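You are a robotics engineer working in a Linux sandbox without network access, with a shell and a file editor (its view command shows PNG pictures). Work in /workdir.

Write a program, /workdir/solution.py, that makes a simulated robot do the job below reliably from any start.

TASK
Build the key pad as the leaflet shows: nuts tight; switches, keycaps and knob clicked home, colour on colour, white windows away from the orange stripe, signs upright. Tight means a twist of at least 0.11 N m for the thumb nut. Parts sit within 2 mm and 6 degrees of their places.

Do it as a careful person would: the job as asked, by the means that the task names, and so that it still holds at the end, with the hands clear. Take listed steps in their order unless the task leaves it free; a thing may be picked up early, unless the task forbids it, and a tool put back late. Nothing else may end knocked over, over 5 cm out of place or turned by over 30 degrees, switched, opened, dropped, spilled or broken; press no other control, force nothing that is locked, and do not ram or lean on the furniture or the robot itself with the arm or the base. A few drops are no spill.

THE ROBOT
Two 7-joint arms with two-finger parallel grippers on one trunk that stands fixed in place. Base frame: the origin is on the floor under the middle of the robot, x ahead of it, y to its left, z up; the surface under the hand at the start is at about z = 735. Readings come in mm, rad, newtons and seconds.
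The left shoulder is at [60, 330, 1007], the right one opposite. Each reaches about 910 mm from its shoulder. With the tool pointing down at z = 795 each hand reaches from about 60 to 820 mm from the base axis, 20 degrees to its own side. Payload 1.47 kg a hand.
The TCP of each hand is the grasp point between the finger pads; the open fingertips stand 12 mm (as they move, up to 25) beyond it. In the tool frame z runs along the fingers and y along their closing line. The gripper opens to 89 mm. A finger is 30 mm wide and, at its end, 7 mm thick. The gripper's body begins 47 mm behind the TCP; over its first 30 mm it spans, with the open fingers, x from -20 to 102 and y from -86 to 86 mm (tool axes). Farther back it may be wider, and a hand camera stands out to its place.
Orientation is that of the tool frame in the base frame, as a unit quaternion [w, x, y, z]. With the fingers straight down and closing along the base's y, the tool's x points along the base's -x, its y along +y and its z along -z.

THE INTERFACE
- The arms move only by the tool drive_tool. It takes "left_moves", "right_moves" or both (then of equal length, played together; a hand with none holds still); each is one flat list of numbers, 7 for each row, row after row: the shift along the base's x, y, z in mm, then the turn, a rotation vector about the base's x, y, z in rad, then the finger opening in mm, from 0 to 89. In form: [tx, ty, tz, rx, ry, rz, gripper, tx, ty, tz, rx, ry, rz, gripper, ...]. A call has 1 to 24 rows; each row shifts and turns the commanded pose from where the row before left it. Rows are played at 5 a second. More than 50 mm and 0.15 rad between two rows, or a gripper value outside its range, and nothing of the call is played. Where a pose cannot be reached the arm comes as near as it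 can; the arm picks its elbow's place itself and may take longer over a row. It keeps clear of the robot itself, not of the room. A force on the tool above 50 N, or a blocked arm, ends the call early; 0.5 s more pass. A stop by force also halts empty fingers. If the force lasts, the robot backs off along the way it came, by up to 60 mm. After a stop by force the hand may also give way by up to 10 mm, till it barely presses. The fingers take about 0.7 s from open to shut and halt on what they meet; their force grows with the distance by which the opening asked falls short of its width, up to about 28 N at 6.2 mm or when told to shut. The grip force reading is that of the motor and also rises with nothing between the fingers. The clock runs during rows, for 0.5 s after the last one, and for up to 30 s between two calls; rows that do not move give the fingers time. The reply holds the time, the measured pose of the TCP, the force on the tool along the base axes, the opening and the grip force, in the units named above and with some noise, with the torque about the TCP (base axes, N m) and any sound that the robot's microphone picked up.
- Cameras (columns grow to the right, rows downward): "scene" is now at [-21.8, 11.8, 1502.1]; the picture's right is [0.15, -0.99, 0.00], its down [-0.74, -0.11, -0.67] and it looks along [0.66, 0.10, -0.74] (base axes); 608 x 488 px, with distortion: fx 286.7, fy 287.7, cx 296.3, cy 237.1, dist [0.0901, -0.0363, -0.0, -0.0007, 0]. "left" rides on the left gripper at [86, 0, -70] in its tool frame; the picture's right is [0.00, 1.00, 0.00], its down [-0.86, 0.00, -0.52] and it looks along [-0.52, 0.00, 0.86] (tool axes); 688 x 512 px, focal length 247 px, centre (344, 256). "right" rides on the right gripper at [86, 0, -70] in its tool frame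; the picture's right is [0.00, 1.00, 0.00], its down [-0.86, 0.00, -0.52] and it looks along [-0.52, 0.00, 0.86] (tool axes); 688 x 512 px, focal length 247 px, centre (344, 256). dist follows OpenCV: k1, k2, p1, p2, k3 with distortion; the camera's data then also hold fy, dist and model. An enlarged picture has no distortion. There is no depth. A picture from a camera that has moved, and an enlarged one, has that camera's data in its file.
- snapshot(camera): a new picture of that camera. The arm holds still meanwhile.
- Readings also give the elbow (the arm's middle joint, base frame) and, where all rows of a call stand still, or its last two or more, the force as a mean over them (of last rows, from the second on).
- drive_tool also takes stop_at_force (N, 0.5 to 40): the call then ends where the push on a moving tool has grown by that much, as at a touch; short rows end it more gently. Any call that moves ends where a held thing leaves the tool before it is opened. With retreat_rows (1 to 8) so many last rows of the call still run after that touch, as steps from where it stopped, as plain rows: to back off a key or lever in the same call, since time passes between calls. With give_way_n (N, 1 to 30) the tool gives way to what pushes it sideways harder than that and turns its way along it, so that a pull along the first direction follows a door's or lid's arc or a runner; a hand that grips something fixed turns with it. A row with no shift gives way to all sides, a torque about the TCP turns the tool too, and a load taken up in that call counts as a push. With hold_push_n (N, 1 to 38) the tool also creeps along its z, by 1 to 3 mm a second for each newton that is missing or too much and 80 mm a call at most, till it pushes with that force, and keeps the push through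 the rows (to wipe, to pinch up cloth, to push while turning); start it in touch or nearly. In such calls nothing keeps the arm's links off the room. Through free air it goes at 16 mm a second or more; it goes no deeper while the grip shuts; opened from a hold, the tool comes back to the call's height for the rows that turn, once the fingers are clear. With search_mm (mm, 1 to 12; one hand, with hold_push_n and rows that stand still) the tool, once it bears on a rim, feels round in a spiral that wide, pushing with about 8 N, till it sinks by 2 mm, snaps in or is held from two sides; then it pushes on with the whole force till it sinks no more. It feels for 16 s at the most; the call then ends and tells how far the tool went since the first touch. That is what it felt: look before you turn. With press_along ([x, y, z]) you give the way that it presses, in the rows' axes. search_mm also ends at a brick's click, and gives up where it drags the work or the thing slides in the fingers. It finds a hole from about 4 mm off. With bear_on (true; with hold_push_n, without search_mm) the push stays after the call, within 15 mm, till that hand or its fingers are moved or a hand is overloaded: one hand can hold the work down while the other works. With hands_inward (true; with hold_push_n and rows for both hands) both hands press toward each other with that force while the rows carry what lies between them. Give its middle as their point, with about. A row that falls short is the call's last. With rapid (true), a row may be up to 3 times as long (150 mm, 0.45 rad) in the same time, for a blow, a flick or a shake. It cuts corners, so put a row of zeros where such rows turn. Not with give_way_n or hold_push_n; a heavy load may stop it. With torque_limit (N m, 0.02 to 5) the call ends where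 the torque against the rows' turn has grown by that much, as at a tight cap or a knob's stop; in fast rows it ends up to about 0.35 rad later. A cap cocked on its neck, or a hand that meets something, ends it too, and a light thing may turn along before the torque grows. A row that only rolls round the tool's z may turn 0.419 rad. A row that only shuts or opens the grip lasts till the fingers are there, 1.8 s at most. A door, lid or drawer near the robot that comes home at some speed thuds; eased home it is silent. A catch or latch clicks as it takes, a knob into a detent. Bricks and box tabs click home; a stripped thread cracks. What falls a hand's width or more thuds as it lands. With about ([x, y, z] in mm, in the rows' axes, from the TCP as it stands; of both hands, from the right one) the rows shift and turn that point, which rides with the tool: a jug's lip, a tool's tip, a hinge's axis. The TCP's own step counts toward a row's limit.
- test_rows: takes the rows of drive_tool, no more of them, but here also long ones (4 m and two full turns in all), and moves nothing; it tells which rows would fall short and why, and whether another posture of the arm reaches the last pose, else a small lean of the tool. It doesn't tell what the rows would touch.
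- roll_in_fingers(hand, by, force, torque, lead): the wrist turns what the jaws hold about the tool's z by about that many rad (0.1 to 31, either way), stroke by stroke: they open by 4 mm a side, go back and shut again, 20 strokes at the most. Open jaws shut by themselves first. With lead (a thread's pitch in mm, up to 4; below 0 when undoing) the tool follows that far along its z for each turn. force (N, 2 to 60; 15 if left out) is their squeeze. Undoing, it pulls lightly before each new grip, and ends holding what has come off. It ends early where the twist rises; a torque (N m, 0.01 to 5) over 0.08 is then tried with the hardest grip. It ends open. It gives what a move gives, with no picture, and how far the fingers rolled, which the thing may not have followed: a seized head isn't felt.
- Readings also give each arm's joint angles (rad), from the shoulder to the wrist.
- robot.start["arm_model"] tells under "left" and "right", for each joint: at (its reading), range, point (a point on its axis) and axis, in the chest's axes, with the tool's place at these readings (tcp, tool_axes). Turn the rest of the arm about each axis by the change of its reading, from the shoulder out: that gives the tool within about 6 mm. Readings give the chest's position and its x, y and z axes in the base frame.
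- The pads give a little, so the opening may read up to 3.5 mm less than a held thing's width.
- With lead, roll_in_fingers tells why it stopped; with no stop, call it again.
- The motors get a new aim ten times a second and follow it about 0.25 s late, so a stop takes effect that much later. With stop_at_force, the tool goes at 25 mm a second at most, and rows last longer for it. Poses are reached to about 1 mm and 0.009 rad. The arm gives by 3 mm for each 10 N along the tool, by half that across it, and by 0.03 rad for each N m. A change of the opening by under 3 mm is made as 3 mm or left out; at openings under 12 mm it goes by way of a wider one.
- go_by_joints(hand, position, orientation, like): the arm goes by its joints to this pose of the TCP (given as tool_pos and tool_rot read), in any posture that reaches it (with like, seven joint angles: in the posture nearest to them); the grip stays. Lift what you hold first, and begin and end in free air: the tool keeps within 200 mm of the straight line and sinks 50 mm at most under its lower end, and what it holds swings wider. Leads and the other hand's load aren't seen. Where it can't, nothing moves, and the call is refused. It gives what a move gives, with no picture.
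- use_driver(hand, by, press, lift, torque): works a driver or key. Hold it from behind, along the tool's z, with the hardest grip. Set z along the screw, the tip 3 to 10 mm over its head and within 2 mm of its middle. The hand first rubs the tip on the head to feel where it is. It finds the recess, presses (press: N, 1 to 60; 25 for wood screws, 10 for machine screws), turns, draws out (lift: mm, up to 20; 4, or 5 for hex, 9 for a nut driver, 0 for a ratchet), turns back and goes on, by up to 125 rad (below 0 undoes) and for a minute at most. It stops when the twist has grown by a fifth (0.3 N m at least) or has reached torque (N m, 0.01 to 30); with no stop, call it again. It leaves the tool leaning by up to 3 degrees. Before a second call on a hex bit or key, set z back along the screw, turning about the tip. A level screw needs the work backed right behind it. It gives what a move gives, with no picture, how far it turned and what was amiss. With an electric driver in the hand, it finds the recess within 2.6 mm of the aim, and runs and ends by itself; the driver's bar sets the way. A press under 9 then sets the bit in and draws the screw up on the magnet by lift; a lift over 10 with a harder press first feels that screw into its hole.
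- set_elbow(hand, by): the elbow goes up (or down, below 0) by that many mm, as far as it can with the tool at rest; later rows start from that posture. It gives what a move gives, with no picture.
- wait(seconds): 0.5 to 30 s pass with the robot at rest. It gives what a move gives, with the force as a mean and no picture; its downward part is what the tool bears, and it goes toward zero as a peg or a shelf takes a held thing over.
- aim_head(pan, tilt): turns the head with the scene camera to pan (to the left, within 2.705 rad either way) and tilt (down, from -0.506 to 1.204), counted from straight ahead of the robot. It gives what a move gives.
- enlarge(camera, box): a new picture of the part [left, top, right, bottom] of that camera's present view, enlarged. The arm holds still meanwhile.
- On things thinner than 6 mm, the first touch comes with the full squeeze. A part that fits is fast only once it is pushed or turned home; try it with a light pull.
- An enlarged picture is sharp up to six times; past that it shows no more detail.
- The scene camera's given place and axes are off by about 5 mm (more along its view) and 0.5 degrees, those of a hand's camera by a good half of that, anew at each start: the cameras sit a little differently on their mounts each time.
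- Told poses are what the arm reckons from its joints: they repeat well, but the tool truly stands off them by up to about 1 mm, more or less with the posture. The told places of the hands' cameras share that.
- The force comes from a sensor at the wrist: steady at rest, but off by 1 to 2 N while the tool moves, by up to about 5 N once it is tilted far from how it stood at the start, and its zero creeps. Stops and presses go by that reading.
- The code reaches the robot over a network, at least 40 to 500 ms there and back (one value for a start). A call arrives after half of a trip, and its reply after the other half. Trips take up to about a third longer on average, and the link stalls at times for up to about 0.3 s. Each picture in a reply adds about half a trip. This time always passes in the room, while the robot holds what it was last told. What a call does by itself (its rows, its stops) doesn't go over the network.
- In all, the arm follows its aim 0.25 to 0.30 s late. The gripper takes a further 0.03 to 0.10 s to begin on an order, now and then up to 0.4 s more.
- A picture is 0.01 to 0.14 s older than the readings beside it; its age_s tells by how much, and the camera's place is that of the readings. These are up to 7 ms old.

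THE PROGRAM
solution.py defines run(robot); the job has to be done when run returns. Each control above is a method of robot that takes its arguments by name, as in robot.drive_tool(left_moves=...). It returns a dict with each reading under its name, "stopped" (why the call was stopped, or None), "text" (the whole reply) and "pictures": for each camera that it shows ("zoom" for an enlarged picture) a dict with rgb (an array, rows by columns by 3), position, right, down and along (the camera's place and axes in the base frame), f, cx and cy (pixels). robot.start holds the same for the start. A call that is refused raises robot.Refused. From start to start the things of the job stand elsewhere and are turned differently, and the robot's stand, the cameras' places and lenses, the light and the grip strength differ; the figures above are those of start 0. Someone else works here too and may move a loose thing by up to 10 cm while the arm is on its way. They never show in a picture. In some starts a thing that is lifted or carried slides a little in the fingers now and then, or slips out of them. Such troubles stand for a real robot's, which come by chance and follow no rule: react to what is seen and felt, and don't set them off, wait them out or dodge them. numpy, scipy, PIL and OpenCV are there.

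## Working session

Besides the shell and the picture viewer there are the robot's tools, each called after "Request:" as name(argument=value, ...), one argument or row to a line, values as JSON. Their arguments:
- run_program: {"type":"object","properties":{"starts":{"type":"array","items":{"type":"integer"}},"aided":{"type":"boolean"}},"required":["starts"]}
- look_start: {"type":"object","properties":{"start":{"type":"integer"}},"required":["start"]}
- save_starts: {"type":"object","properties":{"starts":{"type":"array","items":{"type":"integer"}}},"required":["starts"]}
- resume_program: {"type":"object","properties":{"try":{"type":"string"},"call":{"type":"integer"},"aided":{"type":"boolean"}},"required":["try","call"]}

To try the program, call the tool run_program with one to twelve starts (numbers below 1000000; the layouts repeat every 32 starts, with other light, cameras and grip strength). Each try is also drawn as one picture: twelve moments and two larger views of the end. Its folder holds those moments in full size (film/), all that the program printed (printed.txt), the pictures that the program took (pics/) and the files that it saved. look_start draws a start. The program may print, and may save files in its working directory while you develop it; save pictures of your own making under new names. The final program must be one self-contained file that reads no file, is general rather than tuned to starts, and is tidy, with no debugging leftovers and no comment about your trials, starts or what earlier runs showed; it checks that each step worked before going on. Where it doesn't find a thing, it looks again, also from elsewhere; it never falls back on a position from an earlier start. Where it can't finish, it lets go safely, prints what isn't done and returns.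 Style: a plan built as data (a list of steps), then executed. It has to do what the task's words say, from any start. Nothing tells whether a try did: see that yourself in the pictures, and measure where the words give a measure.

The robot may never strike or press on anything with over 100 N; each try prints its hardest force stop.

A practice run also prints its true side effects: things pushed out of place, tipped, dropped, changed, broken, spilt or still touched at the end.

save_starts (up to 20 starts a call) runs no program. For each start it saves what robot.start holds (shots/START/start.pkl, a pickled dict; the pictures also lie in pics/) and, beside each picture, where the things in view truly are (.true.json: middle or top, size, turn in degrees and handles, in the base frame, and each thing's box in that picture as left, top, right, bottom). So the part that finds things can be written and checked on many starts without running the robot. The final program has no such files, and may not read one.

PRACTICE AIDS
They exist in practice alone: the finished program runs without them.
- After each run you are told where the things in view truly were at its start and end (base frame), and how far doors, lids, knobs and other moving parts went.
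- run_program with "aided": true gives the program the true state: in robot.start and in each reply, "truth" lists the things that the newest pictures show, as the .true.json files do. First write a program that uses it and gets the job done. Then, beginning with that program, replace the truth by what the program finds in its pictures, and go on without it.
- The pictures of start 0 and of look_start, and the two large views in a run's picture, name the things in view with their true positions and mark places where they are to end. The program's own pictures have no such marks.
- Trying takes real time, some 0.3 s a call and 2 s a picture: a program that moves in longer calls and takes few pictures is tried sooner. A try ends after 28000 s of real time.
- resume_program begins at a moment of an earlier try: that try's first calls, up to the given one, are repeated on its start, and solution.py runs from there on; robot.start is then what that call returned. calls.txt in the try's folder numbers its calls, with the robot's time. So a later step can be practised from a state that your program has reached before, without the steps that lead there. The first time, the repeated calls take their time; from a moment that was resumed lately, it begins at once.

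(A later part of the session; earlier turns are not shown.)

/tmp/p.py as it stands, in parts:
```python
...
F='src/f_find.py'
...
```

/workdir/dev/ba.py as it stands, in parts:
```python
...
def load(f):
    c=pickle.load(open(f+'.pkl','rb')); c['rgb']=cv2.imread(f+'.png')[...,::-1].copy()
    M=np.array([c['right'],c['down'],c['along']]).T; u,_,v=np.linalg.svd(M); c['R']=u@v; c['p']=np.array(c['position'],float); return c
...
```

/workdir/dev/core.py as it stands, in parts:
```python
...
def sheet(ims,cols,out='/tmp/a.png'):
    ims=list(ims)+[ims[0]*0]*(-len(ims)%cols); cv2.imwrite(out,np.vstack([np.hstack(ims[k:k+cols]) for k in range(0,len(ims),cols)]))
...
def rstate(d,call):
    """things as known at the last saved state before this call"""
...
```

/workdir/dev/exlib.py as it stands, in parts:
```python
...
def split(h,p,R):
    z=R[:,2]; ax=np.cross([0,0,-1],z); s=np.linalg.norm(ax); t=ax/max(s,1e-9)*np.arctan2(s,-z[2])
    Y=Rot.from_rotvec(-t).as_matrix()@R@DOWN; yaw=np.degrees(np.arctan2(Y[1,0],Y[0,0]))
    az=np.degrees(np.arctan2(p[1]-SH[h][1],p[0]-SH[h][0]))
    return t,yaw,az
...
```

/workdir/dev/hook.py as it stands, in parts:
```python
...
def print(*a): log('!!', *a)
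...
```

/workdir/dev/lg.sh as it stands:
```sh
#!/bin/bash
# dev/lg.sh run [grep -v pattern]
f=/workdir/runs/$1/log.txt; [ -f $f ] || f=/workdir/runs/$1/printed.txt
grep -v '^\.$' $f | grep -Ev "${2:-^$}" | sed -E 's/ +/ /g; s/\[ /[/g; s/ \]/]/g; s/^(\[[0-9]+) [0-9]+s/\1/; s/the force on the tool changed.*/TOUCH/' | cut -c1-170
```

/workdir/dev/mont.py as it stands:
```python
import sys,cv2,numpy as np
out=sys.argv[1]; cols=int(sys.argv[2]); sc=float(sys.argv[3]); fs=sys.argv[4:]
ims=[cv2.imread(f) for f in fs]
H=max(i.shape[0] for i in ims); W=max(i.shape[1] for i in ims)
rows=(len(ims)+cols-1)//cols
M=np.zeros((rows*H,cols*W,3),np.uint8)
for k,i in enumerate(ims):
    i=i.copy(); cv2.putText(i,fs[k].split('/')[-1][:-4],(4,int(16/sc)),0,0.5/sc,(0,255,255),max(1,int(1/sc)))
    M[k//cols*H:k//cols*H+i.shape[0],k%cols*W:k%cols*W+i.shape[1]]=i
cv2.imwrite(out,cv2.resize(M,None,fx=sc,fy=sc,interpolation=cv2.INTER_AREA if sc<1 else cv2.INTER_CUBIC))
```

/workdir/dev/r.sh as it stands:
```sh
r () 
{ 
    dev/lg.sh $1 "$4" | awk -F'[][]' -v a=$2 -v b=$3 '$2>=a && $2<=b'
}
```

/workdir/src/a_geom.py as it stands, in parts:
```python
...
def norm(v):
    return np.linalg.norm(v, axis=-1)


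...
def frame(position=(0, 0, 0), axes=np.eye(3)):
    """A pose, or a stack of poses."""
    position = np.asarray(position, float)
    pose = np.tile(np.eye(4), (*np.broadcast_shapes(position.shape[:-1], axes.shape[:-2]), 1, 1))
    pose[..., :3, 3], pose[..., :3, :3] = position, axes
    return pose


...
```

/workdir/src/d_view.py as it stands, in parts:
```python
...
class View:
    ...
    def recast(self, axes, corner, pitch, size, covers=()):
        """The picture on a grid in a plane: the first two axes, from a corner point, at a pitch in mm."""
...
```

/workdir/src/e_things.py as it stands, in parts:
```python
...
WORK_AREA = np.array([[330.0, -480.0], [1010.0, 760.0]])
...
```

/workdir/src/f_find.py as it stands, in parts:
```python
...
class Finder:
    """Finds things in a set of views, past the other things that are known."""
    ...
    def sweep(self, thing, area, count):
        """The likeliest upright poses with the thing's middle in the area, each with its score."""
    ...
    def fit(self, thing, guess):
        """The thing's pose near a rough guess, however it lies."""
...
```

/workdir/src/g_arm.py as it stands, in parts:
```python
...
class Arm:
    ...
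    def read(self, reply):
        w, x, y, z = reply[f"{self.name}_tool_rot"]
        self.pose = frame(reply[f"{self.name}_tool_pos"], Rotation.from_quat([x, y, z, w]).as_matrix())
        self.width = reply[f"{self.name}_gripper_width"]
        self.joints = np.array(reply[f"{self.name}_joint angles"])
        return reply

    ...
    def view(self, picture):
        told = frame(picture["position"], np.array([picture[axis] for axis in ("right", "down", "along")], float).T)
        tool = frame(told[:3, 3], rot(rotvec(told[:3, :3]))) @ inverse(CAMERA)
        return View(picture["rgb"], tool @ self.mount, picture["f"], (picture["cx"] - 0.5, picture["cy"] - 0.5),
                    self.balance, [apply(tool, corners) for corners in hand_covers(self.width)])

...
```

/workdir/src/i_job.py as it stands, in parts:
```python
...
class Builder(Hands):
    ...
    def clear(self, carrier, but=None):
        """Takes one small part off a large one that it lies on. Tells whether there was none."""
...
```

```bash
cd /workdir && . dev/r.sh; r 019_start0 1272 1352 'state|refit' | cut -c1-150; r 019_start0 352 378 'state|refit' | cut -c1-150; r 019_start2 1494 1507 'state|refit'| cut -c1-150; r 019_start6 627 636 'state|refit'| cut -c1-150; r 019_start3 183 190 'state|refit'| cut -c1-150; cat > /tmp/v.py <<'E'
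exec(open('/workdir/dev/core.py').read())
d='/workdir/runs/019_start1'
fs=sorted(glob.glob(d+'/pics/*_zoom.png'),key=lambda f:int(os.path.basename(f).split('_')[0])); print(os.listdir(d+'/pics')[:3])
E
python /tmp/v.py; grep -n "locate orange" runs/019_start1/log.txt | head -1; rm -f /tmp/a.png; python dev/mont.py /tmp/a.png 6 0.9 $(ls runs/019_start0/ov/{127[4-9],128?,129?,130?,134?}_{loc,hov}.jpg 2>/dev/null) $(ls runs/019_start1/ov/04[45]?_loc.jpg | head -2) runs/019_start0/ov/036[4-9]_h*.jpg
```

```text
[1272] locate blue keycap r s1.84 known [404. 33.4 766.6] t1 y-89 moved [-0.9 -0.3 -2.3] OFFSET [0.1 0.9 1.5] | err [0.1 -0.6 -0.3] true t0 y-89.0
[1272] ==== STEP 19 knob
[1278] locate knob r s1.01 known [640.2 -153.8 737.5] t1 y-7 moved [-0. -0.6 1.1] 
[1279] grasp worth 99 w22+10 lean 1 rel 1 at [-0.2 0. 30.] strain 0.21 roll -14 way 1
[1281] hover e0.01 shift [-0.2 -0. 0.]
[1281] !! knob: the knob is no longer there
[1289] locate knob r s0.55 known [684.7 -151.1 741.1] t88 y42 moved [44.9 11.5 -6.4] 
[1290] grasp worth -29 w17+6 lean 0 rel 88 at [0. 9. 24.2] strain 0.55 roll -20 way 1
[1292] hover e0.39 shift [-1.7 0.7 0.4]
[1297] !! knob: the knob did not come along
[1307] locate knob l s0.17 known [712.6 -162.8 752.4] t51 y-17 moved [26.9 -27.2 16.5] 
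[1307] !! knob: the knob is not where it was
[1341] survey; missing []
[1347] locate knob r s0.92 known [559.6 -141.2 737.3] t3 y3 moved [-0.6 -0.7 0.3] 
[1348] grasp worth 99 w22+10 lean 5 rel 2 at [-0.3 0. 28.4] strain -0.44 roll 33 way 1
[1350] hover e0.80 shift [-0.2 -0.5 -0.2]
[353] in hand w15.6 s1.31/1.32 known [-0.1 0.1 -0.8] [3.7 1. -0.2]
[353] lined up [-0.3 0.1 9.7] rise 3.0
[354] drive {'stop_at_force': 5} [437.5, 11.3, 787.5] F [-0.3, 0.0, -0.4] w 15.6 TOUCH
[356] in hand w15.6 s1.31/1.32 known [-0.1 0.1 -0.9] [3.7 1. -0.3]
[358] in hand w15.6 s1.30/1.30 known [-0.1 0.1 -0.9] [3.7 0.7 -0.4]
[360] in hand w15.6 s1.28/1.28 known [-0.1 0.1 -0.9] [4.1 1.1 -0.2]
[362] in hand w15.6 s1.31/1.31 known [-0.1 0.1 -0.9] [3.8 0.7 -0.4]
[362] lined up [0.2 0.4 9.9] rise 3.0
[363] drive {'stop_at_force': 5} [438.0, 11.2, 787.2] F [-1.0, 0.8, 1.9] w 15.6 TOUCH
[365] in hand w15.6 s1.29/1.29 known [-0.2 0.1 -0.8] [3.8 0.9 -0.2]
[367] in hand w15.6 s1.28/1.28 known [-0.1 0.1 -0.9] [4. 0.6 -0.2]
[367] lined up [1.2 -0.5 10.2] rise 3.0
[368] drive {'stop_at_force': 5} [436.8, 10.1, 787.6] F [-0.5, 0.1, -0.3] w 15.6 TOUCH
[370] in hand w15.6 s1.29/1.29 known [-0.1 0.1 -0.9] [4. 0.7 -0.2]
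[372] in hand w15.6 s1.37/1.37 known [-0.1 0.1 -0.9] [3.9 0.9 -0.1]
[374] in hand w15.6 s1.28/1.28 known [-0.1 0.1 -0.9] [4. 0.9 -0.4]
[374] lined up [-0.7 -0. 9.7] rise 3.0
[375] drive {'stop_at_force': 5} [437.6, 11.6, 787.4] F [-0.2, -0.1, 0.3] w 15.6 TOUCH
[376] !! yellow switch: the yellow switch does not go into its place
[1499] locate blue keycap r s1.77 known [649.1 6.8 739.7] t1 y37 moved [0.5 -0.9 -1.1] | err [1.1 -1.1 0.8] true t0 y37.0
[1500] grasp worth 73 w18+10 lean 1 rel 1 at [2.8 0. 34.8] strain 0.71 roll 7 way 1
[1502] hover e0.65 shift [-0.1 -0.2 0.1]
[1507] !! blue keycap: the blue keycap did not come along
[628] locate orange switch l s1.64 TURN? [747.7 514.2 741.9] t110 y19 moved [-0.1 -0.4 -0.2] | err [0.1 -0. -0.5] true t110 y18.0
[629] grasp worth 4 w16+10 lean 1 rel 110 at [-6.7 0. 22.9] strain 0.95 roll -87 way 1
[631] hover e0.80 shift [-0.2 0.6 0.2]
[635] drive {'stop_at_force': 5} [749.6, 508.1, 799.2] F [0.9, 0.7, -0.4] w 5.2 the held thing left the tool; th
[636] !! orange switch: the orange switch did not come along
[185] locate right nut l s1.34 known [562.7 93.2 737.5] t1 y-9 moved [0.7 0.3 -0.9] | err [-0.2 0.2 -1.5] true t0 y-8.0
[186] grasp worth 100 w19+10 lean 1 rel 0 at [-0. -0. 28.1] strain -0.13 roll -44 way 1
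[188] hover e0.89 shift [0.1 0.4 0.]
[190] drive {'stop_at_force': 5} [564.4, 93.5, 768.4] F [0.5, -0.3, 0.7] w 28.7 TOUCH
[190] !! right nut: the fingers met something on the way to the right nut
['011_zoom.png', '408_zoom.png', '624_zoom.json']
143:[451] locate orange switch l s1.27 TURN? [602.4 487.8 746.6] t135 y108 moved [0.4 0.6 0. ]  | err [-0.7 -0.9 -1.4] true t135 y18.0
```

View /tmp/a.png

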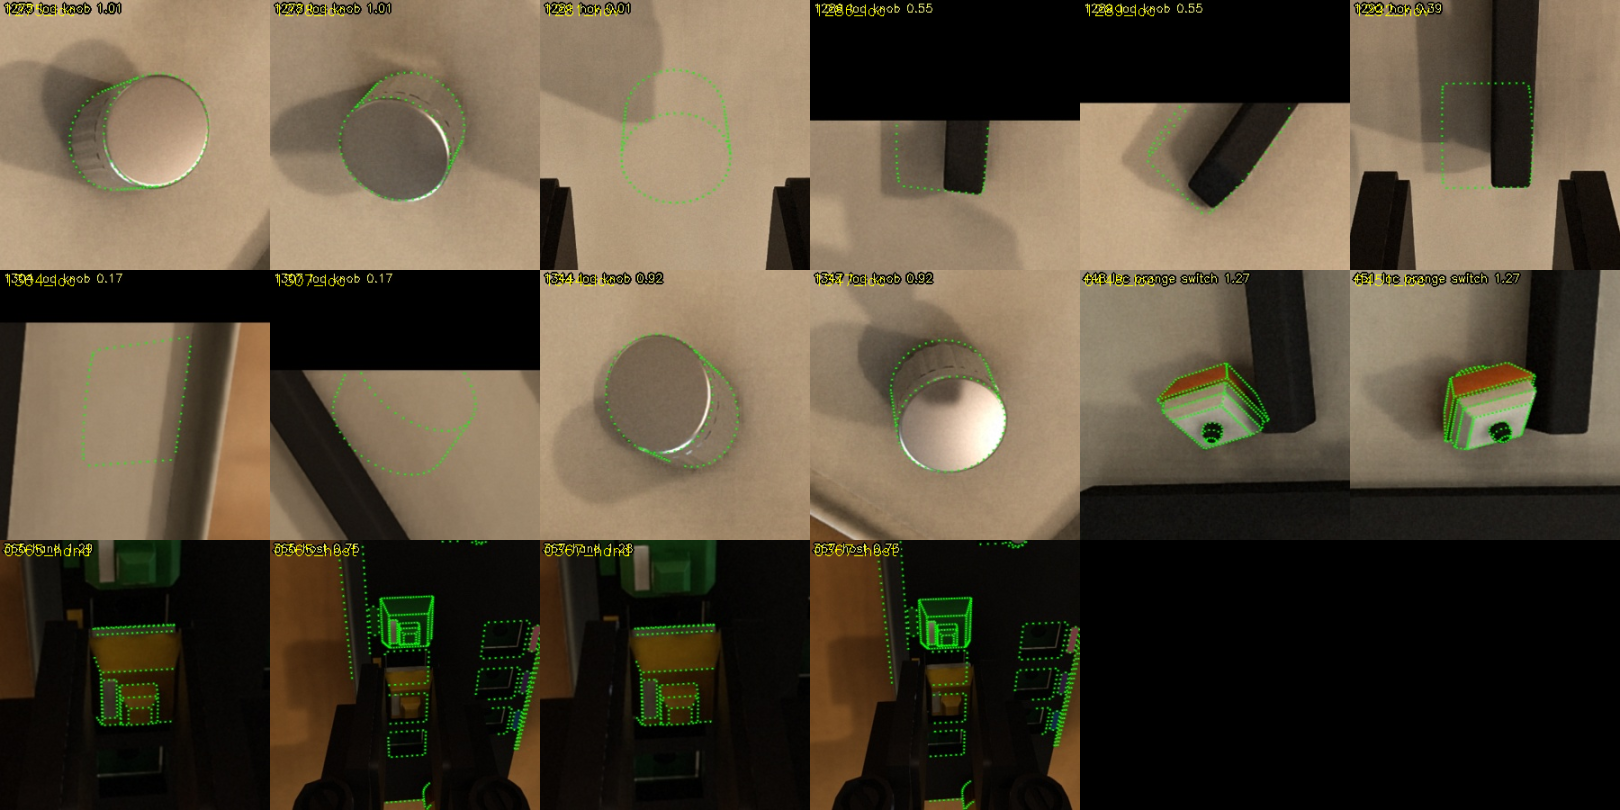

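```bash
cd /workdir && cat >> dev/core.py <<'E'
def rsurvey(d,call):
    """the views of the survey that ended at this call"""
    d=glob.glob(f'/workdir/runs/{d}')[0]; files=sorted(glob.glob(d+'/pics/*_zoom.png'),key=lambda f:int(os.path.basename(f).split('_')[0]))
    calls=[int(l.split()[0]) for l in open(d+'/calls.txt') if 'enlarge' in l][-len(files):]
    fs=[f for f,c in zip(files,calls) if c<=call][-20:]; S=pickle.load(open(glob.glob(d+'/state/*.pkl')[0],'rb'))
    P=[dict(json.load(open(f[:-3]+'json')),rgb=cv2.imread(f)[...,::-1]) for f in fs]
    P=[dict(P[k],rgb=np.vstack([np.hstack([P[k+2*i+j]['rgb'] for j in(0,1)]) for i in(0,1)])) for k in range(0,20,4)]
    out=[]
    for p,n in zip(P,[0,0,0,1,1] if P[0]['position'][1]>400 else [1,1,0,0,0]):
        a=Arm(FakeRobot,'left'); a.width=88.7; a.mount,a.balance=S['arms'][n]; out.append(a.view(p))
    return out
E
cat > /tmp/t.py <<'E'
exec(open('/workdir/dev/core.py').read())
ims=[]
for c in (343,377,411):
    V=rsurvey('019_start1',c); T=rstate('019_start1',c); t=T['orange switch']; F=Finder(V,T.values())
    f=F.sweep(t,WORK_AREA,25); print(c,' '.join(f'{"*" if norm(p[:2,3]-[604,489])<12 else ""}{p[0,3]:.0f},{p[1,3]:.0f}:{s:.1f}' for k,(p,s) in enumerate(f) if k<8 or norm(p[:2,3]-[604,489])<12),[k for k,(p,s) in enumerate(f) if norm(p[:2,3]-[604,489])<12])
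    print('  fit',F.fit(t,frame([604,489,745])).score)
    m=list(F.maps.values())[0][t.shape.paint]; ims.append(np.rot90(cv2.cvtColor((np.clip(m,0,1)*255).astype(np.uint8),cv2.COLOR_GRAY2BGR)))
top=V[2].recast(np.diag([1,-1,-1]),np.array([310,780,748.]),1.5,m.shape[::-1]); ims.append(np.rot90(top.rgb[...,::-1]*top.clear[...,None]))
sheet(ims,2)
E
rm -f /tmp/a.png; time OMP_NUM_THREADS=1 python /tmp/t.py
```

```text
343 516,-106:1.5 *604,486:1.5 390,60:1.1 516,552:1.0 418,31:0.9 *615,487:0.9 392,-88:0.8 740,424:0.8 *608,496:0.6 [1, 5, 10]
  fit 0.6785284247775771
377 516,-106:1.5 *604,486:1.3 393,60:1.1 518,550:1.0 418,30:1.0 *615,487:0.9 740,424:0.7 519,560:0.6 *608,496:0.5 [1, 5, 10]
  fit 0.6741657535938159
411 *604,486:1.8 516,-106:1.4 392,60:1.1 *615,487:1.0 518,548:0.9 414,31:0.9 *608,496:0.7 740,422:0.7 [0, 3, 6]
  fit 0.7025255156958878
real	0m12.638s
user	0m11.798s
sys	0m0.823s
```

View /tmp/a.png

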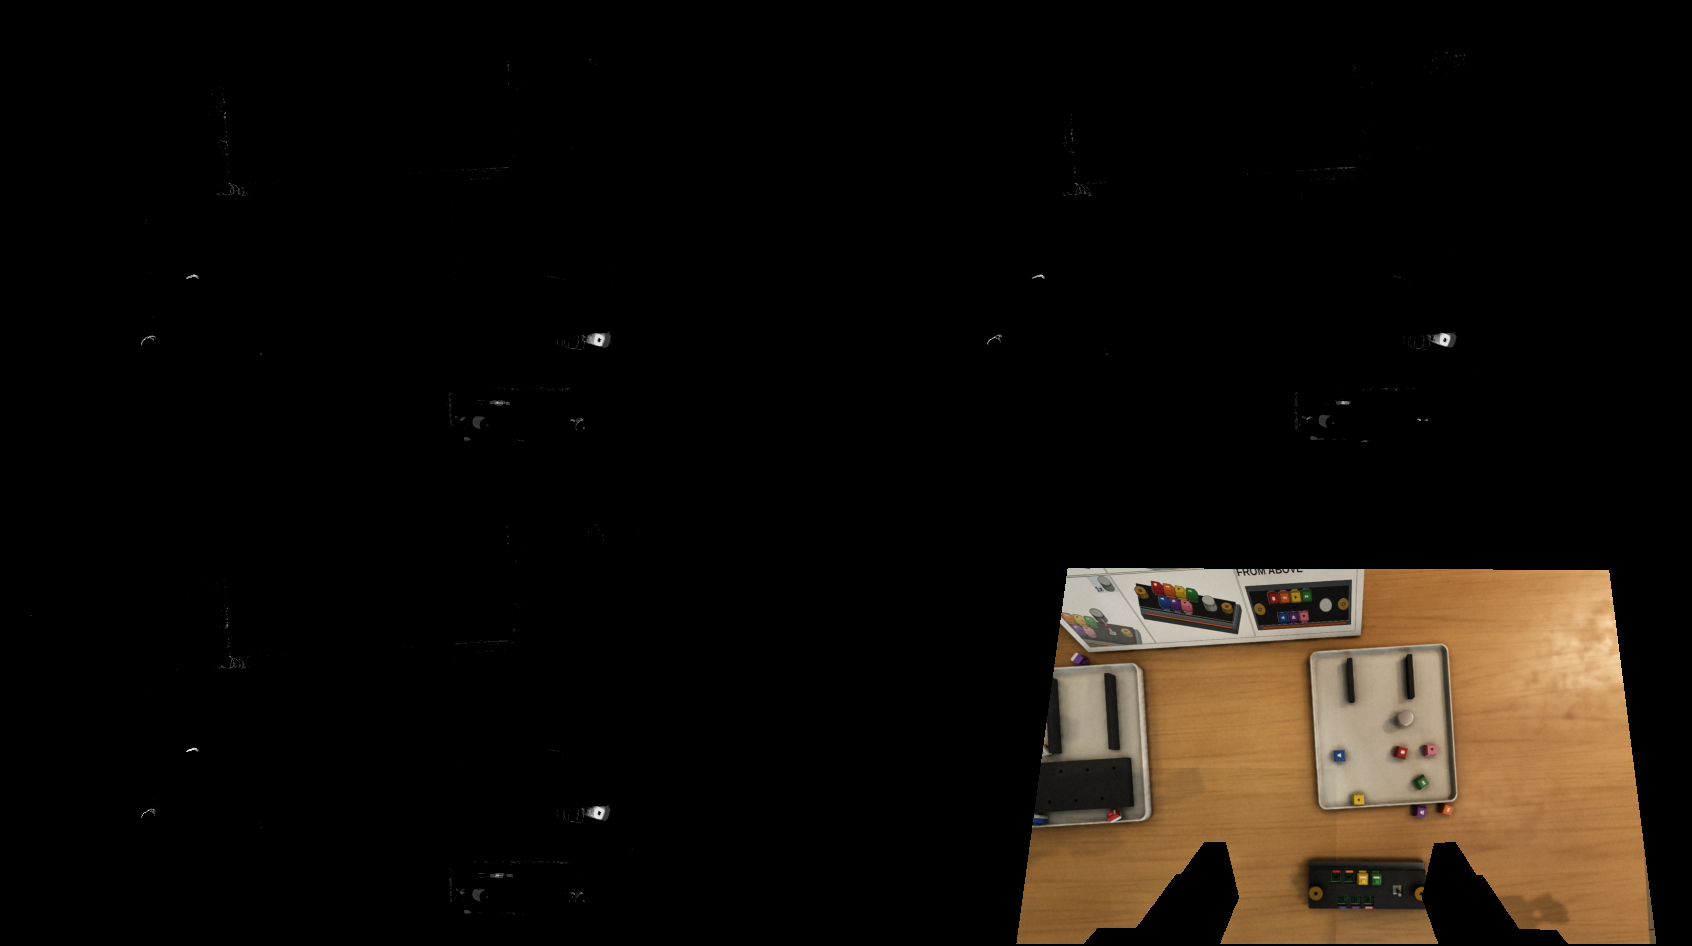

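```bash
cd /workdir && wc -l src/*.py
```

```text
  116 src/a_geom.py
  154 src/b_shape.py
  150 src/c_models.py
  178 src/d_view.py
   92 src/e_things.py
  212 src/f_find.py
  138 src/g_arm.py
  274 src/h_plan.py
  385 src/i_job.py
 1699 total
```

```bash
cd /workdir && cat src/i_job.py | head -420
```

```text
# ---------------------------------------------------------------- handling things

STATIONS = {"left": [(570, 500), (640, 290), (570, 70)], "right": [(640, -30), (570, -260)]}
SITE = np.array([430.0, 0.0])
IN_HAND = (1.0, 0.5, 1.0, 3, 5, 3)
ON_ITS_FEET = (2, 2, 0.4, 0.2, 0.2, 1)


def lies_on(point, thing):
    local = apply(inverse(thing.pose), point)
    return local[2] > 3 and np.all(np.abs(local[:2]) < thing.shape.corners.max(0)[:2] + 2)


class Hands:
    """Looks at things, takes them and puts them down."""

    def __init__(self, robot):
        self.robot, self.things = robot, all_things()
        self.arms = [Arm(robot, name) for name in STATIONS]
        self.base, self.outdated = self.things["base"], True
        self.shunned = []   # grasps that have failed

    def relief(self, *left_out):
        held = [arm.load for arm in self.arms]
        return Relief([thing for thing in self.things.values() if thing not in (*left_out, *held)])

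    def route(self, arm, goal, opening, *further):
        """A clear way to the goal, from where the arm also reaches the further poses, or None."""
        ways = islice(routes(arm, self.relief(), goal, opening), 3)
        return next((way for way in ways if arm.reaches([*way, *further])), None)

    def travel(self, arm, goals, opening):
        """Goes to the first of these poses to which there is a way."""
        for goal in islice(goals, 12):
            if way := self.route(arm, goal, opening):
                return arm.go(*way, opening=opening)
        raise Setback(f"there is no way for the {arm.name} hand")

    def park(self, arm):
        if not arm.resting():
            self.travel(arm, [arm.rest], arm.opening)

    def call(self, arm):
        """Gives one arm the table to itself."""
        self.park(next(other for other in self.arms if other is not arm))
        return arm

    def survey(self):
        """Finds all things from above."""
        views, axes = [], leaned(180.0, 25.0)
        for arm in sorted(self.arms, key=Arm.resting):
            pictures = []
            for station in STATIONS[self.call(arm).name]:
                eye = np.r_[station + RANDOM.uniform(-25, 25, 2) * (arm.balance is not None), 1120]
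                self.travel(arm, [frame(eye - axes @ CAMERA[:3, 3], axes)], OPEN)
                pictures.append(arm.overlook())
            if arm.balance is None:
                arm.calibrate(pictures)
            views += map(arm.view, pictures)
        finder, guesses = Finder(views, self.things.values()), {thing: thing.pose for thing in self.things.values()}
        for thing in guesses:
            if thing.shape.fine:
                thing.pose = None
        for thing, guess in guesses.items():
            fit = finder.search(thing, WORK_AREA, guess)
            thing.pose = fit.pose if fit.score >= thing.kind.good else None
        self.outdated = False

    def close_views(self, arm, point, fine):
        """Two views of a place, from different sides."""
        views, (distance, span) = [], (170, 110) if fine else (230, 260)
        for _ in range(2):
            sights = [unit(view.eye - point) for view in views]
            self.travel(arm, viewpoints(arm, self.relief(), point, distance, sights), OPEN)
            views.append(arm.look(point, span))
        return views

    def refit(self, host, views, screens, needed=True):
        """Follows a small shift of the base or a tray. If it is needed and not there, the table is out of date."""
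        pose = shoved(host.shape, frame(np.r_[host.pose[:2, 3], TABLE], rot_z(yaw_of(host.pose))), views, screens)
        pose, support = refine(host.shape, pose, views, (1.5, 1.2, 1, 0.7), ON_ITS_FEET, screens=screens)
        if support > (0.5 if host is self.base else 0.33):
            host.pose = pose
        elif needed:
            self.outdated = True
            raise Setback(f"the {host.name} is not where it was")

    def locate(self, arm, thing):
        """Finds the thing exactly, and its neighbours with it."""
        middle = thing.middle
        views = self.close_views(arm, middle, thing.shape.fine)
        finder = Finder(views, self.things.values())
        near = [other for other in finder.others(thing) if norm(other.middle - middle) < other.shape.radius + 35]
        for host in near:
            if host.kind in (BASE, TRAY):
                self.refit(host, views, [other.placed() for other in (thing, *near) if other is not host],
                           host is self.base and thing.shape.fine and lies_on(middle, host))
        fit = finder.search(thing, middle[:2] + np.array([[-45.0], [45.0]]), thing.pose)
        if fit.score < thing.kind.good:
            self.outdated = True
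            raise Setback(f"the {thing.name} is not where it was")
        thing.pose, thing.turn_known = fit.pose, fit.turn_known
        for other in near:
            if other.shape.fine and (fit := finder.fit(other, other.pose)).score >= other.kind.good:
                other.pose = fit.pose

    def choose_grasp(self, arm, thing, offers):
        """The best grasp to which the arm has a way, with that way."""
        tried = list(self.shunned)
        for grasp in islice(ranked_grasps(thing, arm, self.relief(thing), offers), 3000):
            if all(turn_between(grasp.tool, tool) > 12 or norm(grasp.tool[:3, 3] - tool[:3, 3]) > 25 for tool in tried):
                if way := self.route(arm, shifted(grasp.tool, 35 * way_in(grasp.tool)), grasp.opening, grasp.tool):
                    return grasp, way
                tried.append(grasp.tool)
                if len(tried) > len(self.shunned) + 10:
                    break
        raise Setback(f"the {arm.name} hand has no grasp on the {thing.name}")

    def take(self, arm, thing, offers):
        """Takes up a thing that has just been located."""
        seen, thing.pose = thing.pose, self.relief(thing).rested(thing)
        grasp, way = self.choose_grasp(arm, thing, offers)
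        arm.go(*way, opening=grasp.opening)
        view = arm.look(thing.middle, 70 if thing.shape.fine else 260)
        screens = [other.placed() for other in self.things.values() if other is not thing and other.pose is not None]
        seen, support = refine(thing.shape, seen, [view], (3, 2, 1.2, 0.8), (1, 1, 0.5, 1, 1, 1), screens=screens)
        if support < 0.25:
            raise Setback(f"the {thing.name} is no longer there")
        tool = shifted(grasp.tool, apply(seen, thing.shape.middle) - thing.middle)
        grip, out = gripped(thing, grasp.hold, grasp.tool), way_in(tool)
        self.shunned.append(tool)
        if not arm.move(shifted(tool, 9 * out), stop_at_force=8)["stopped"]:
            arm.move(tool, shift=1.5, stop_at_force=5)
        short = (arm.pose[:3, 3] - tool[:3, 3]) @ out
        if short > 2.5:
            raise Setback(f"the fingers met something on the way to the {thing.name}")
        arm.jaws(grasp.width - 10)
        grip = shifted(grip, apply(inverse(arm.pose), tool[:3, 3]) * [1, 0, 1])
        if arm.move(shifted(arm.pose, 35 * UP), shift=5, stop_at_force=20 if thing is self.base else 5)["stopped"] or not arm.holding():
            arm.jaws(grasp.opening)
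            raise Setback(f"the {thing.name} did not come along")
        arm.load, arm.grip = thing, grip
        self.shunned = []
        self.in_hand(arm, arm.look(apply(arm.pose @ arm.grip, thing.shape.middle), 50 if thing.shape.fine else 260))

    def in_hand(self, arm, view):
        """The held thing's pose in the tool's frame, as a view shows it. If it has slid, that becomes its grip."""
        thing, tool = arm.load, arm.pose
        finder, guess = Finder([view], [thing]), tool @ arm.grip
        fit = finder.settle(thing, guess, finder.nearby(thing, apply(guess, thing.shape.middle)), IN_HAND, tool[:3, :3])
        slid = finder.fit(thing, guess)
        if slid.score > max(fit.score + 0.15, thing.kind.good):
            fit = slid
        if fit.score < 0.6 * thing.kind.good:
            return arm.grip
        if thing.kind.symmetry == 4 and not fit.turn_known:
            fit.pose = min(fit.pose @ frame(axes=rot_z(np.arange(4) * 90.0)), key=lambda pose: turn_between(pose, guess))
        if fit is slid:
            arm.grip = inverse(tool) @ fit.pose
        return inverse(tool) @ fit.pose

    def goals(self, arm, offers):
        """The places for the held thing, best first."""
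        relief, width = self.relief(), round(arm.width + 0.5)
        for offer in offers:
            yield from islice(seatings(arm, relief, arm.grip, width, offer, slack=1), 4)
        yield from layings(arm, relief, width, (470, 230 if arm.load.kind is SWITCH else 230 * arm.side))

    def put(self, arm, offers):
        """Puts the held thing into the best place that it can go to. Gives that goal."""
        for goal in islice(self.goals(arm, offers), 24):
            tool = goal.pose @ inverse(arm.grip)
            beside = goal.host and not arm.load.shape.fine    # from right above, a large part hides its seat
            if way := self.route(arm, shifted(tool, [75 * bool(beside), 0, goal.seat.entry + 22]), arm.opening, tool):
                arm.go(*way, sweep=8 if arm.load.shape.fine else 4, shift=45 if arm.load.shape.fine else 20)
                self.lower(arm, goal)
                self.let_go(arm)
                return goal
        raise Setback(f"there is no place for the {arm.load.name}")

    def line_up(self, arm, goal, aim):
        """Brings the held thing right over its seat, watching both. Gives its pose in the tool's frame."""
        thing, grip, over = arm.load, arm.grip, np.r_[aim, goal.seat.entry + 2]
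        for _ in range(5):
            thing.pose = arm.pose @ grip
            if goal.host and (thing.shape.fine or norm(thing.pose[:2, 3] - goal.pose[:2, 3]) > 50):
                view = arm.look((thing.middle + goal.pose[:3, 3]) / 2, 90 if thing.shape.fine else 260)
                grip = self.in_hand(arm, view)
                thing.pose = arm.pose @ grip
                self.refit(goal.host, [view], [thing.placed()])
            miss = goal.pose[:3, 3] + over - thing.pose[:3, 3]
            if norm(miss[:2]) < (0.6 if goal.host else 3) and abs(miss[2]) < 2:
                break
            pose = goal.pose if thing.kind.symmetry or not goal.host else frame(goal.pose[:3, 3], rot_z(yaw_of(thing.pose)))
            if turn_between(pose, thing.pose) > 15:
                raise Setback(f"the {thing.name} has turned in the fingers")
            tool = shifted(pose, over) @ inverse(grip)
            arm.go(*[shifted(tool, -miss[2] * UP)] * int(norm(miss[:2]) > 5), tool, shift=15)
        return grip

    def lower(self, arm, goal):
        """Lowers the held thing until its seat has it; after a miss it tries a little to the side."""
        for aside in (0, 0, 1, -1):
            grip = self.line_up(arm, goal, aside * unit(arm.pose[:2, 0]))
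            start = arm.pose
            arm.move(shifted(start, (goal.pose[2, 3] + goal.rise - 1 - (start @ grip)[2, 3]) * UP), shift=1, stop_at_force=5)
            if not arm.holding():
                raise Setback(f"the {arm.load.name} has slipped out")
            if (arm.pose @ grip)[2, 3] - goal.pose[2, 3] < goal.seat.caught:
                return
            arm.go(start)
        raise Setback(f"the {arm.load.name} does not go into its place")

    def let_go(self, arm):
        arm.load.pose, arm.load = arm.pose @ arm.grip, None
        arm.jaws(arm.width + 6)
        arm.go(shifted(arm.pose, 35 * way_in(arm.pose)), shift=12)

    def recover(self):
        """Gets the hands up and empty."""
        for arm in self.arms:
            arm.read(self.robot.wait(seconds=0.5))
            if arm.load and not arm.holding():
                arm.load.pose, arm.load = shifted(arm.pose @ arm.grip, (TABLE + 8 - (arm.pose @ arm.grip)[2, 3]) * UP), None
            if self.relief().room(arm.pose, arm.width, 6) < 20:
                if not arm.load:
                    arm.move(shifted(arm.pose, 35 * way_in(arm.pose)), shift=12)
                elif arm.move(shifted(arm.pose, 35 * UP), shift=5, stop_at_force=20 if arm.load is self.base else 5)["stopped"]:
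                    self.let_go(arm)
            if arm.load:
                self.put(arm, [])


# ---------------------------------------------------------------- the job

class Builder(Hands):
    """Each action does one handling of a thing, and tells whether its step is done."""

    def __init__(self, robot):
        super().__init__(robot)
        self.fastened, self.misses = set(), 0

    def attend(self, thing):
        """Calls the nearer arm, or now and then the other, and has it locate the thing."""
        near, far = sorted(self.arms, key=lambda arm: max(norm(arm.shoulder - thing.middle), 640) + 10 * arm.resting())
        arm = self.call(far if self.misses % 3 == 2 and norm(far.shoulder - thing.middle) < 850 else near)
        self.locate(arm, thing)
        return arm

    def clear(self, carrier, but=None):
        """Takes one small part off a large one that it lies on. Tells whether there was none."""
        for rider in self.things.values():
            if rider.shape.fine and rider is not but and rider.pose is not None and lies_on(rider.middle, carrier):
                arm = self.attend(rider)
                if lies_on(rider.middle, carrier):
                    self.take(arm, rider, [])
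                    self.put(arm, [])
                return False
        return True

    def offers(self, thing):
        turns = frame(axes=rot_z(YAWS))
        offers = [Goal(thing.place @ turns[:1 if thing.kind.symmetry else None], thing.kind.seat, self.base, 100)]
        tray = self.things["switch tray"]
        if thing.kind is SWITCH and tray.pose is not None:
            holes = raised(np.array(FOAM_HOLES), FOAM_TOP + 4.5)
            holes = holes[self.relief(thing).above(apply(tray.pose, holes), 12) > 0]
            offers.append(Goal((frame(holes)[:, None] @ turns).reshape(-1, 4, 4), IN_FOAM, tray, 70))
        return offers[not thing.turn_known:]

    def offset(self, thing):
        """How far the thing is from its place: sideways, upward, and in degrees."""
        pose = inverse(self.base.pose @ thing.place) @ thing.pose
        return norm(pose[:2, 3]), pose[2, 3], turn_between(pose, np.eye(4)) if thing.kind.symmetry else tilt_of(pose)

    def draw_near(self, base):
        """Brings the base to a free spot that both hands reach."""
        if not self.clear(base):
            return False
        arm = self.attend(base)
        spots, free = self.relief(base).open_spots()
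        spot = spots[np.argmin(norm(spots[:, :2] - SITE) + 10 * np.maximum(110 - free, 0))]
        if norm(base.pose[:3, 3] - spot) < 40:
            return True
        offers = [Goal(frame([spot], rot_z(-90.0)), BASE.seat, worth=100)]
        self.take(arm, base, offers)
        self.put(arm, offers)
        return False

    def install(self, thing, fasten=None):
        if not (self.clear(self.base, thing) and (thing.shape.fine or self.clear(thing))):
            return False
        arm = self.attend(thing)
        aside, above, turned = self.offset(thing)
        if (max(aside, above) < 1.5 and turned < 5 and thing in self.fastened) if fasten else (max(aside, above) < 4.5 and turned < 6):
            self.base.shape.add(self.things.pop(thing.name).shape, thing.place).done()
            return True
        if fasten and aside < 2 and above < thing.kind.seat.caught + 1 and turned < 12:
            fasten(arm, thing)
            self.fastened.add(thing)
        else:
            self.fastened.discard(thing)
            offers = self.offers(thing)
            self.take(arm, thing, offers)
            self.put(arm, offers)
        return False

    def over(self, arm, thing, tips, opening, yaws):
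        """Brings the hand, pointing down, over a part's place. Gives its pose with the fingertips at that height."""
        point = apply(self.base.pose @ thing.place, [0, 0, tips + tip(opening)])
        tools = sorted(frame(point, attitude(yaw_of(self.base.pose) + np.array(yaws))), key=lambda tool: abs(arm.roll(tool)))
        self.travel(arm, [shifted(tool, 25 * UP) for tool in tools], opening)
        return min(tools, key=lambda tool: turn_between(tool, arm.pose))

    def press(self, arm, thing):
        """Presses a part with the shut fingers, harder each time, until it clicks."""
        tool = self.over(arm, thing, thing.shape.corners[:, 2].max() + self.offset(thing)[1] + 2, 0, (90, 270))
        arm.go(tool, shift=12)
        for force in (12, 24, 36):
            if arm.play([[0.0] * 7] * 8, hold_push_n=force).get("heard"):
                break
        arm.move(shifted(arm.pose, 36 * UP), shift=12)

    def tighten(self, arm, nut):
        """Rolls a nut down its stud until the twist says that it is tight."""
        tool = self.over(arm, nut, 6, 30, range(0, 360, 30))
        for _ in range(7):
            arm.go(tool, opening=30, shift=8, stop_at_force=10)
            reply = arm.read(self.robot.roll_in_fingers(hand=arm.name, by=12, force=15, torque=0.16, lead=0.8))
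            if "rose to the torque" in reply["text"]:
                return arm.go(shifted(arm.pose, 30 * UP), opening=30, shift=12)
        raise Setback(f"the {nut.name} does not get tight")

    def lay(self, thing):
        return self.install(thing)

    def screw(self, thing):
        return self.install(thing, self.tighten)

    def click(self, thing):
        return self.install(thing, self.press)

    def carry_out(self, action, name):
        """Repeats an action until its step is done, looking over the table again where that is needed."""
        thing, self.misses = self.things[name], 0
        for _ in range(24):
            try:
                if self.misses:
                    self.recover()
                if self.outdated or thing.pose is None or self.base.pose is None:
                    self.survey()
                if thing.pose is None or self.base.pose is None:
                    raise Setback("it was not found, or the base was not")
                if action(self, thing):
                    return True
            except (Setback, self.robot.Refused) as trouble:
                print(f"{name}: {trouble}")
                self.misses += 1
                self.outdated |= self.misses % 3 == 0
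                if self.misses > 8:
                    break
        return False

    def finish(self):
        for leave in (self.recover, *(partial(self.park, arm) for arm in self.arms)):
            try:
                leave()
            except (Setback, self.robot.Refused) as trouble:
                print(trouble)


PLAN = [(Builder.draw_near, "base"), (Builder.lay, "board"), (Builder.lay, "plate"),
        (Builder.screw, "left nut"), (Builder.screw, "right nut"),
        *((Builder.click, f"{colour} switch") for colour in KEYS),
        *((Builder.click, f"{colour} keycap") for colour in KEYS),
        (Builder.click, "knob")]


def run(robot):
    builder = Builder(robot)
    left = list(dropwhile(lambda step: builder.carry_out(*step), PLAN))
    builder.finish()
    print("Not done: " + ", ".join(f"{action.__name__} {name}" for action, name in left) if left else "The key pad is built.")
```

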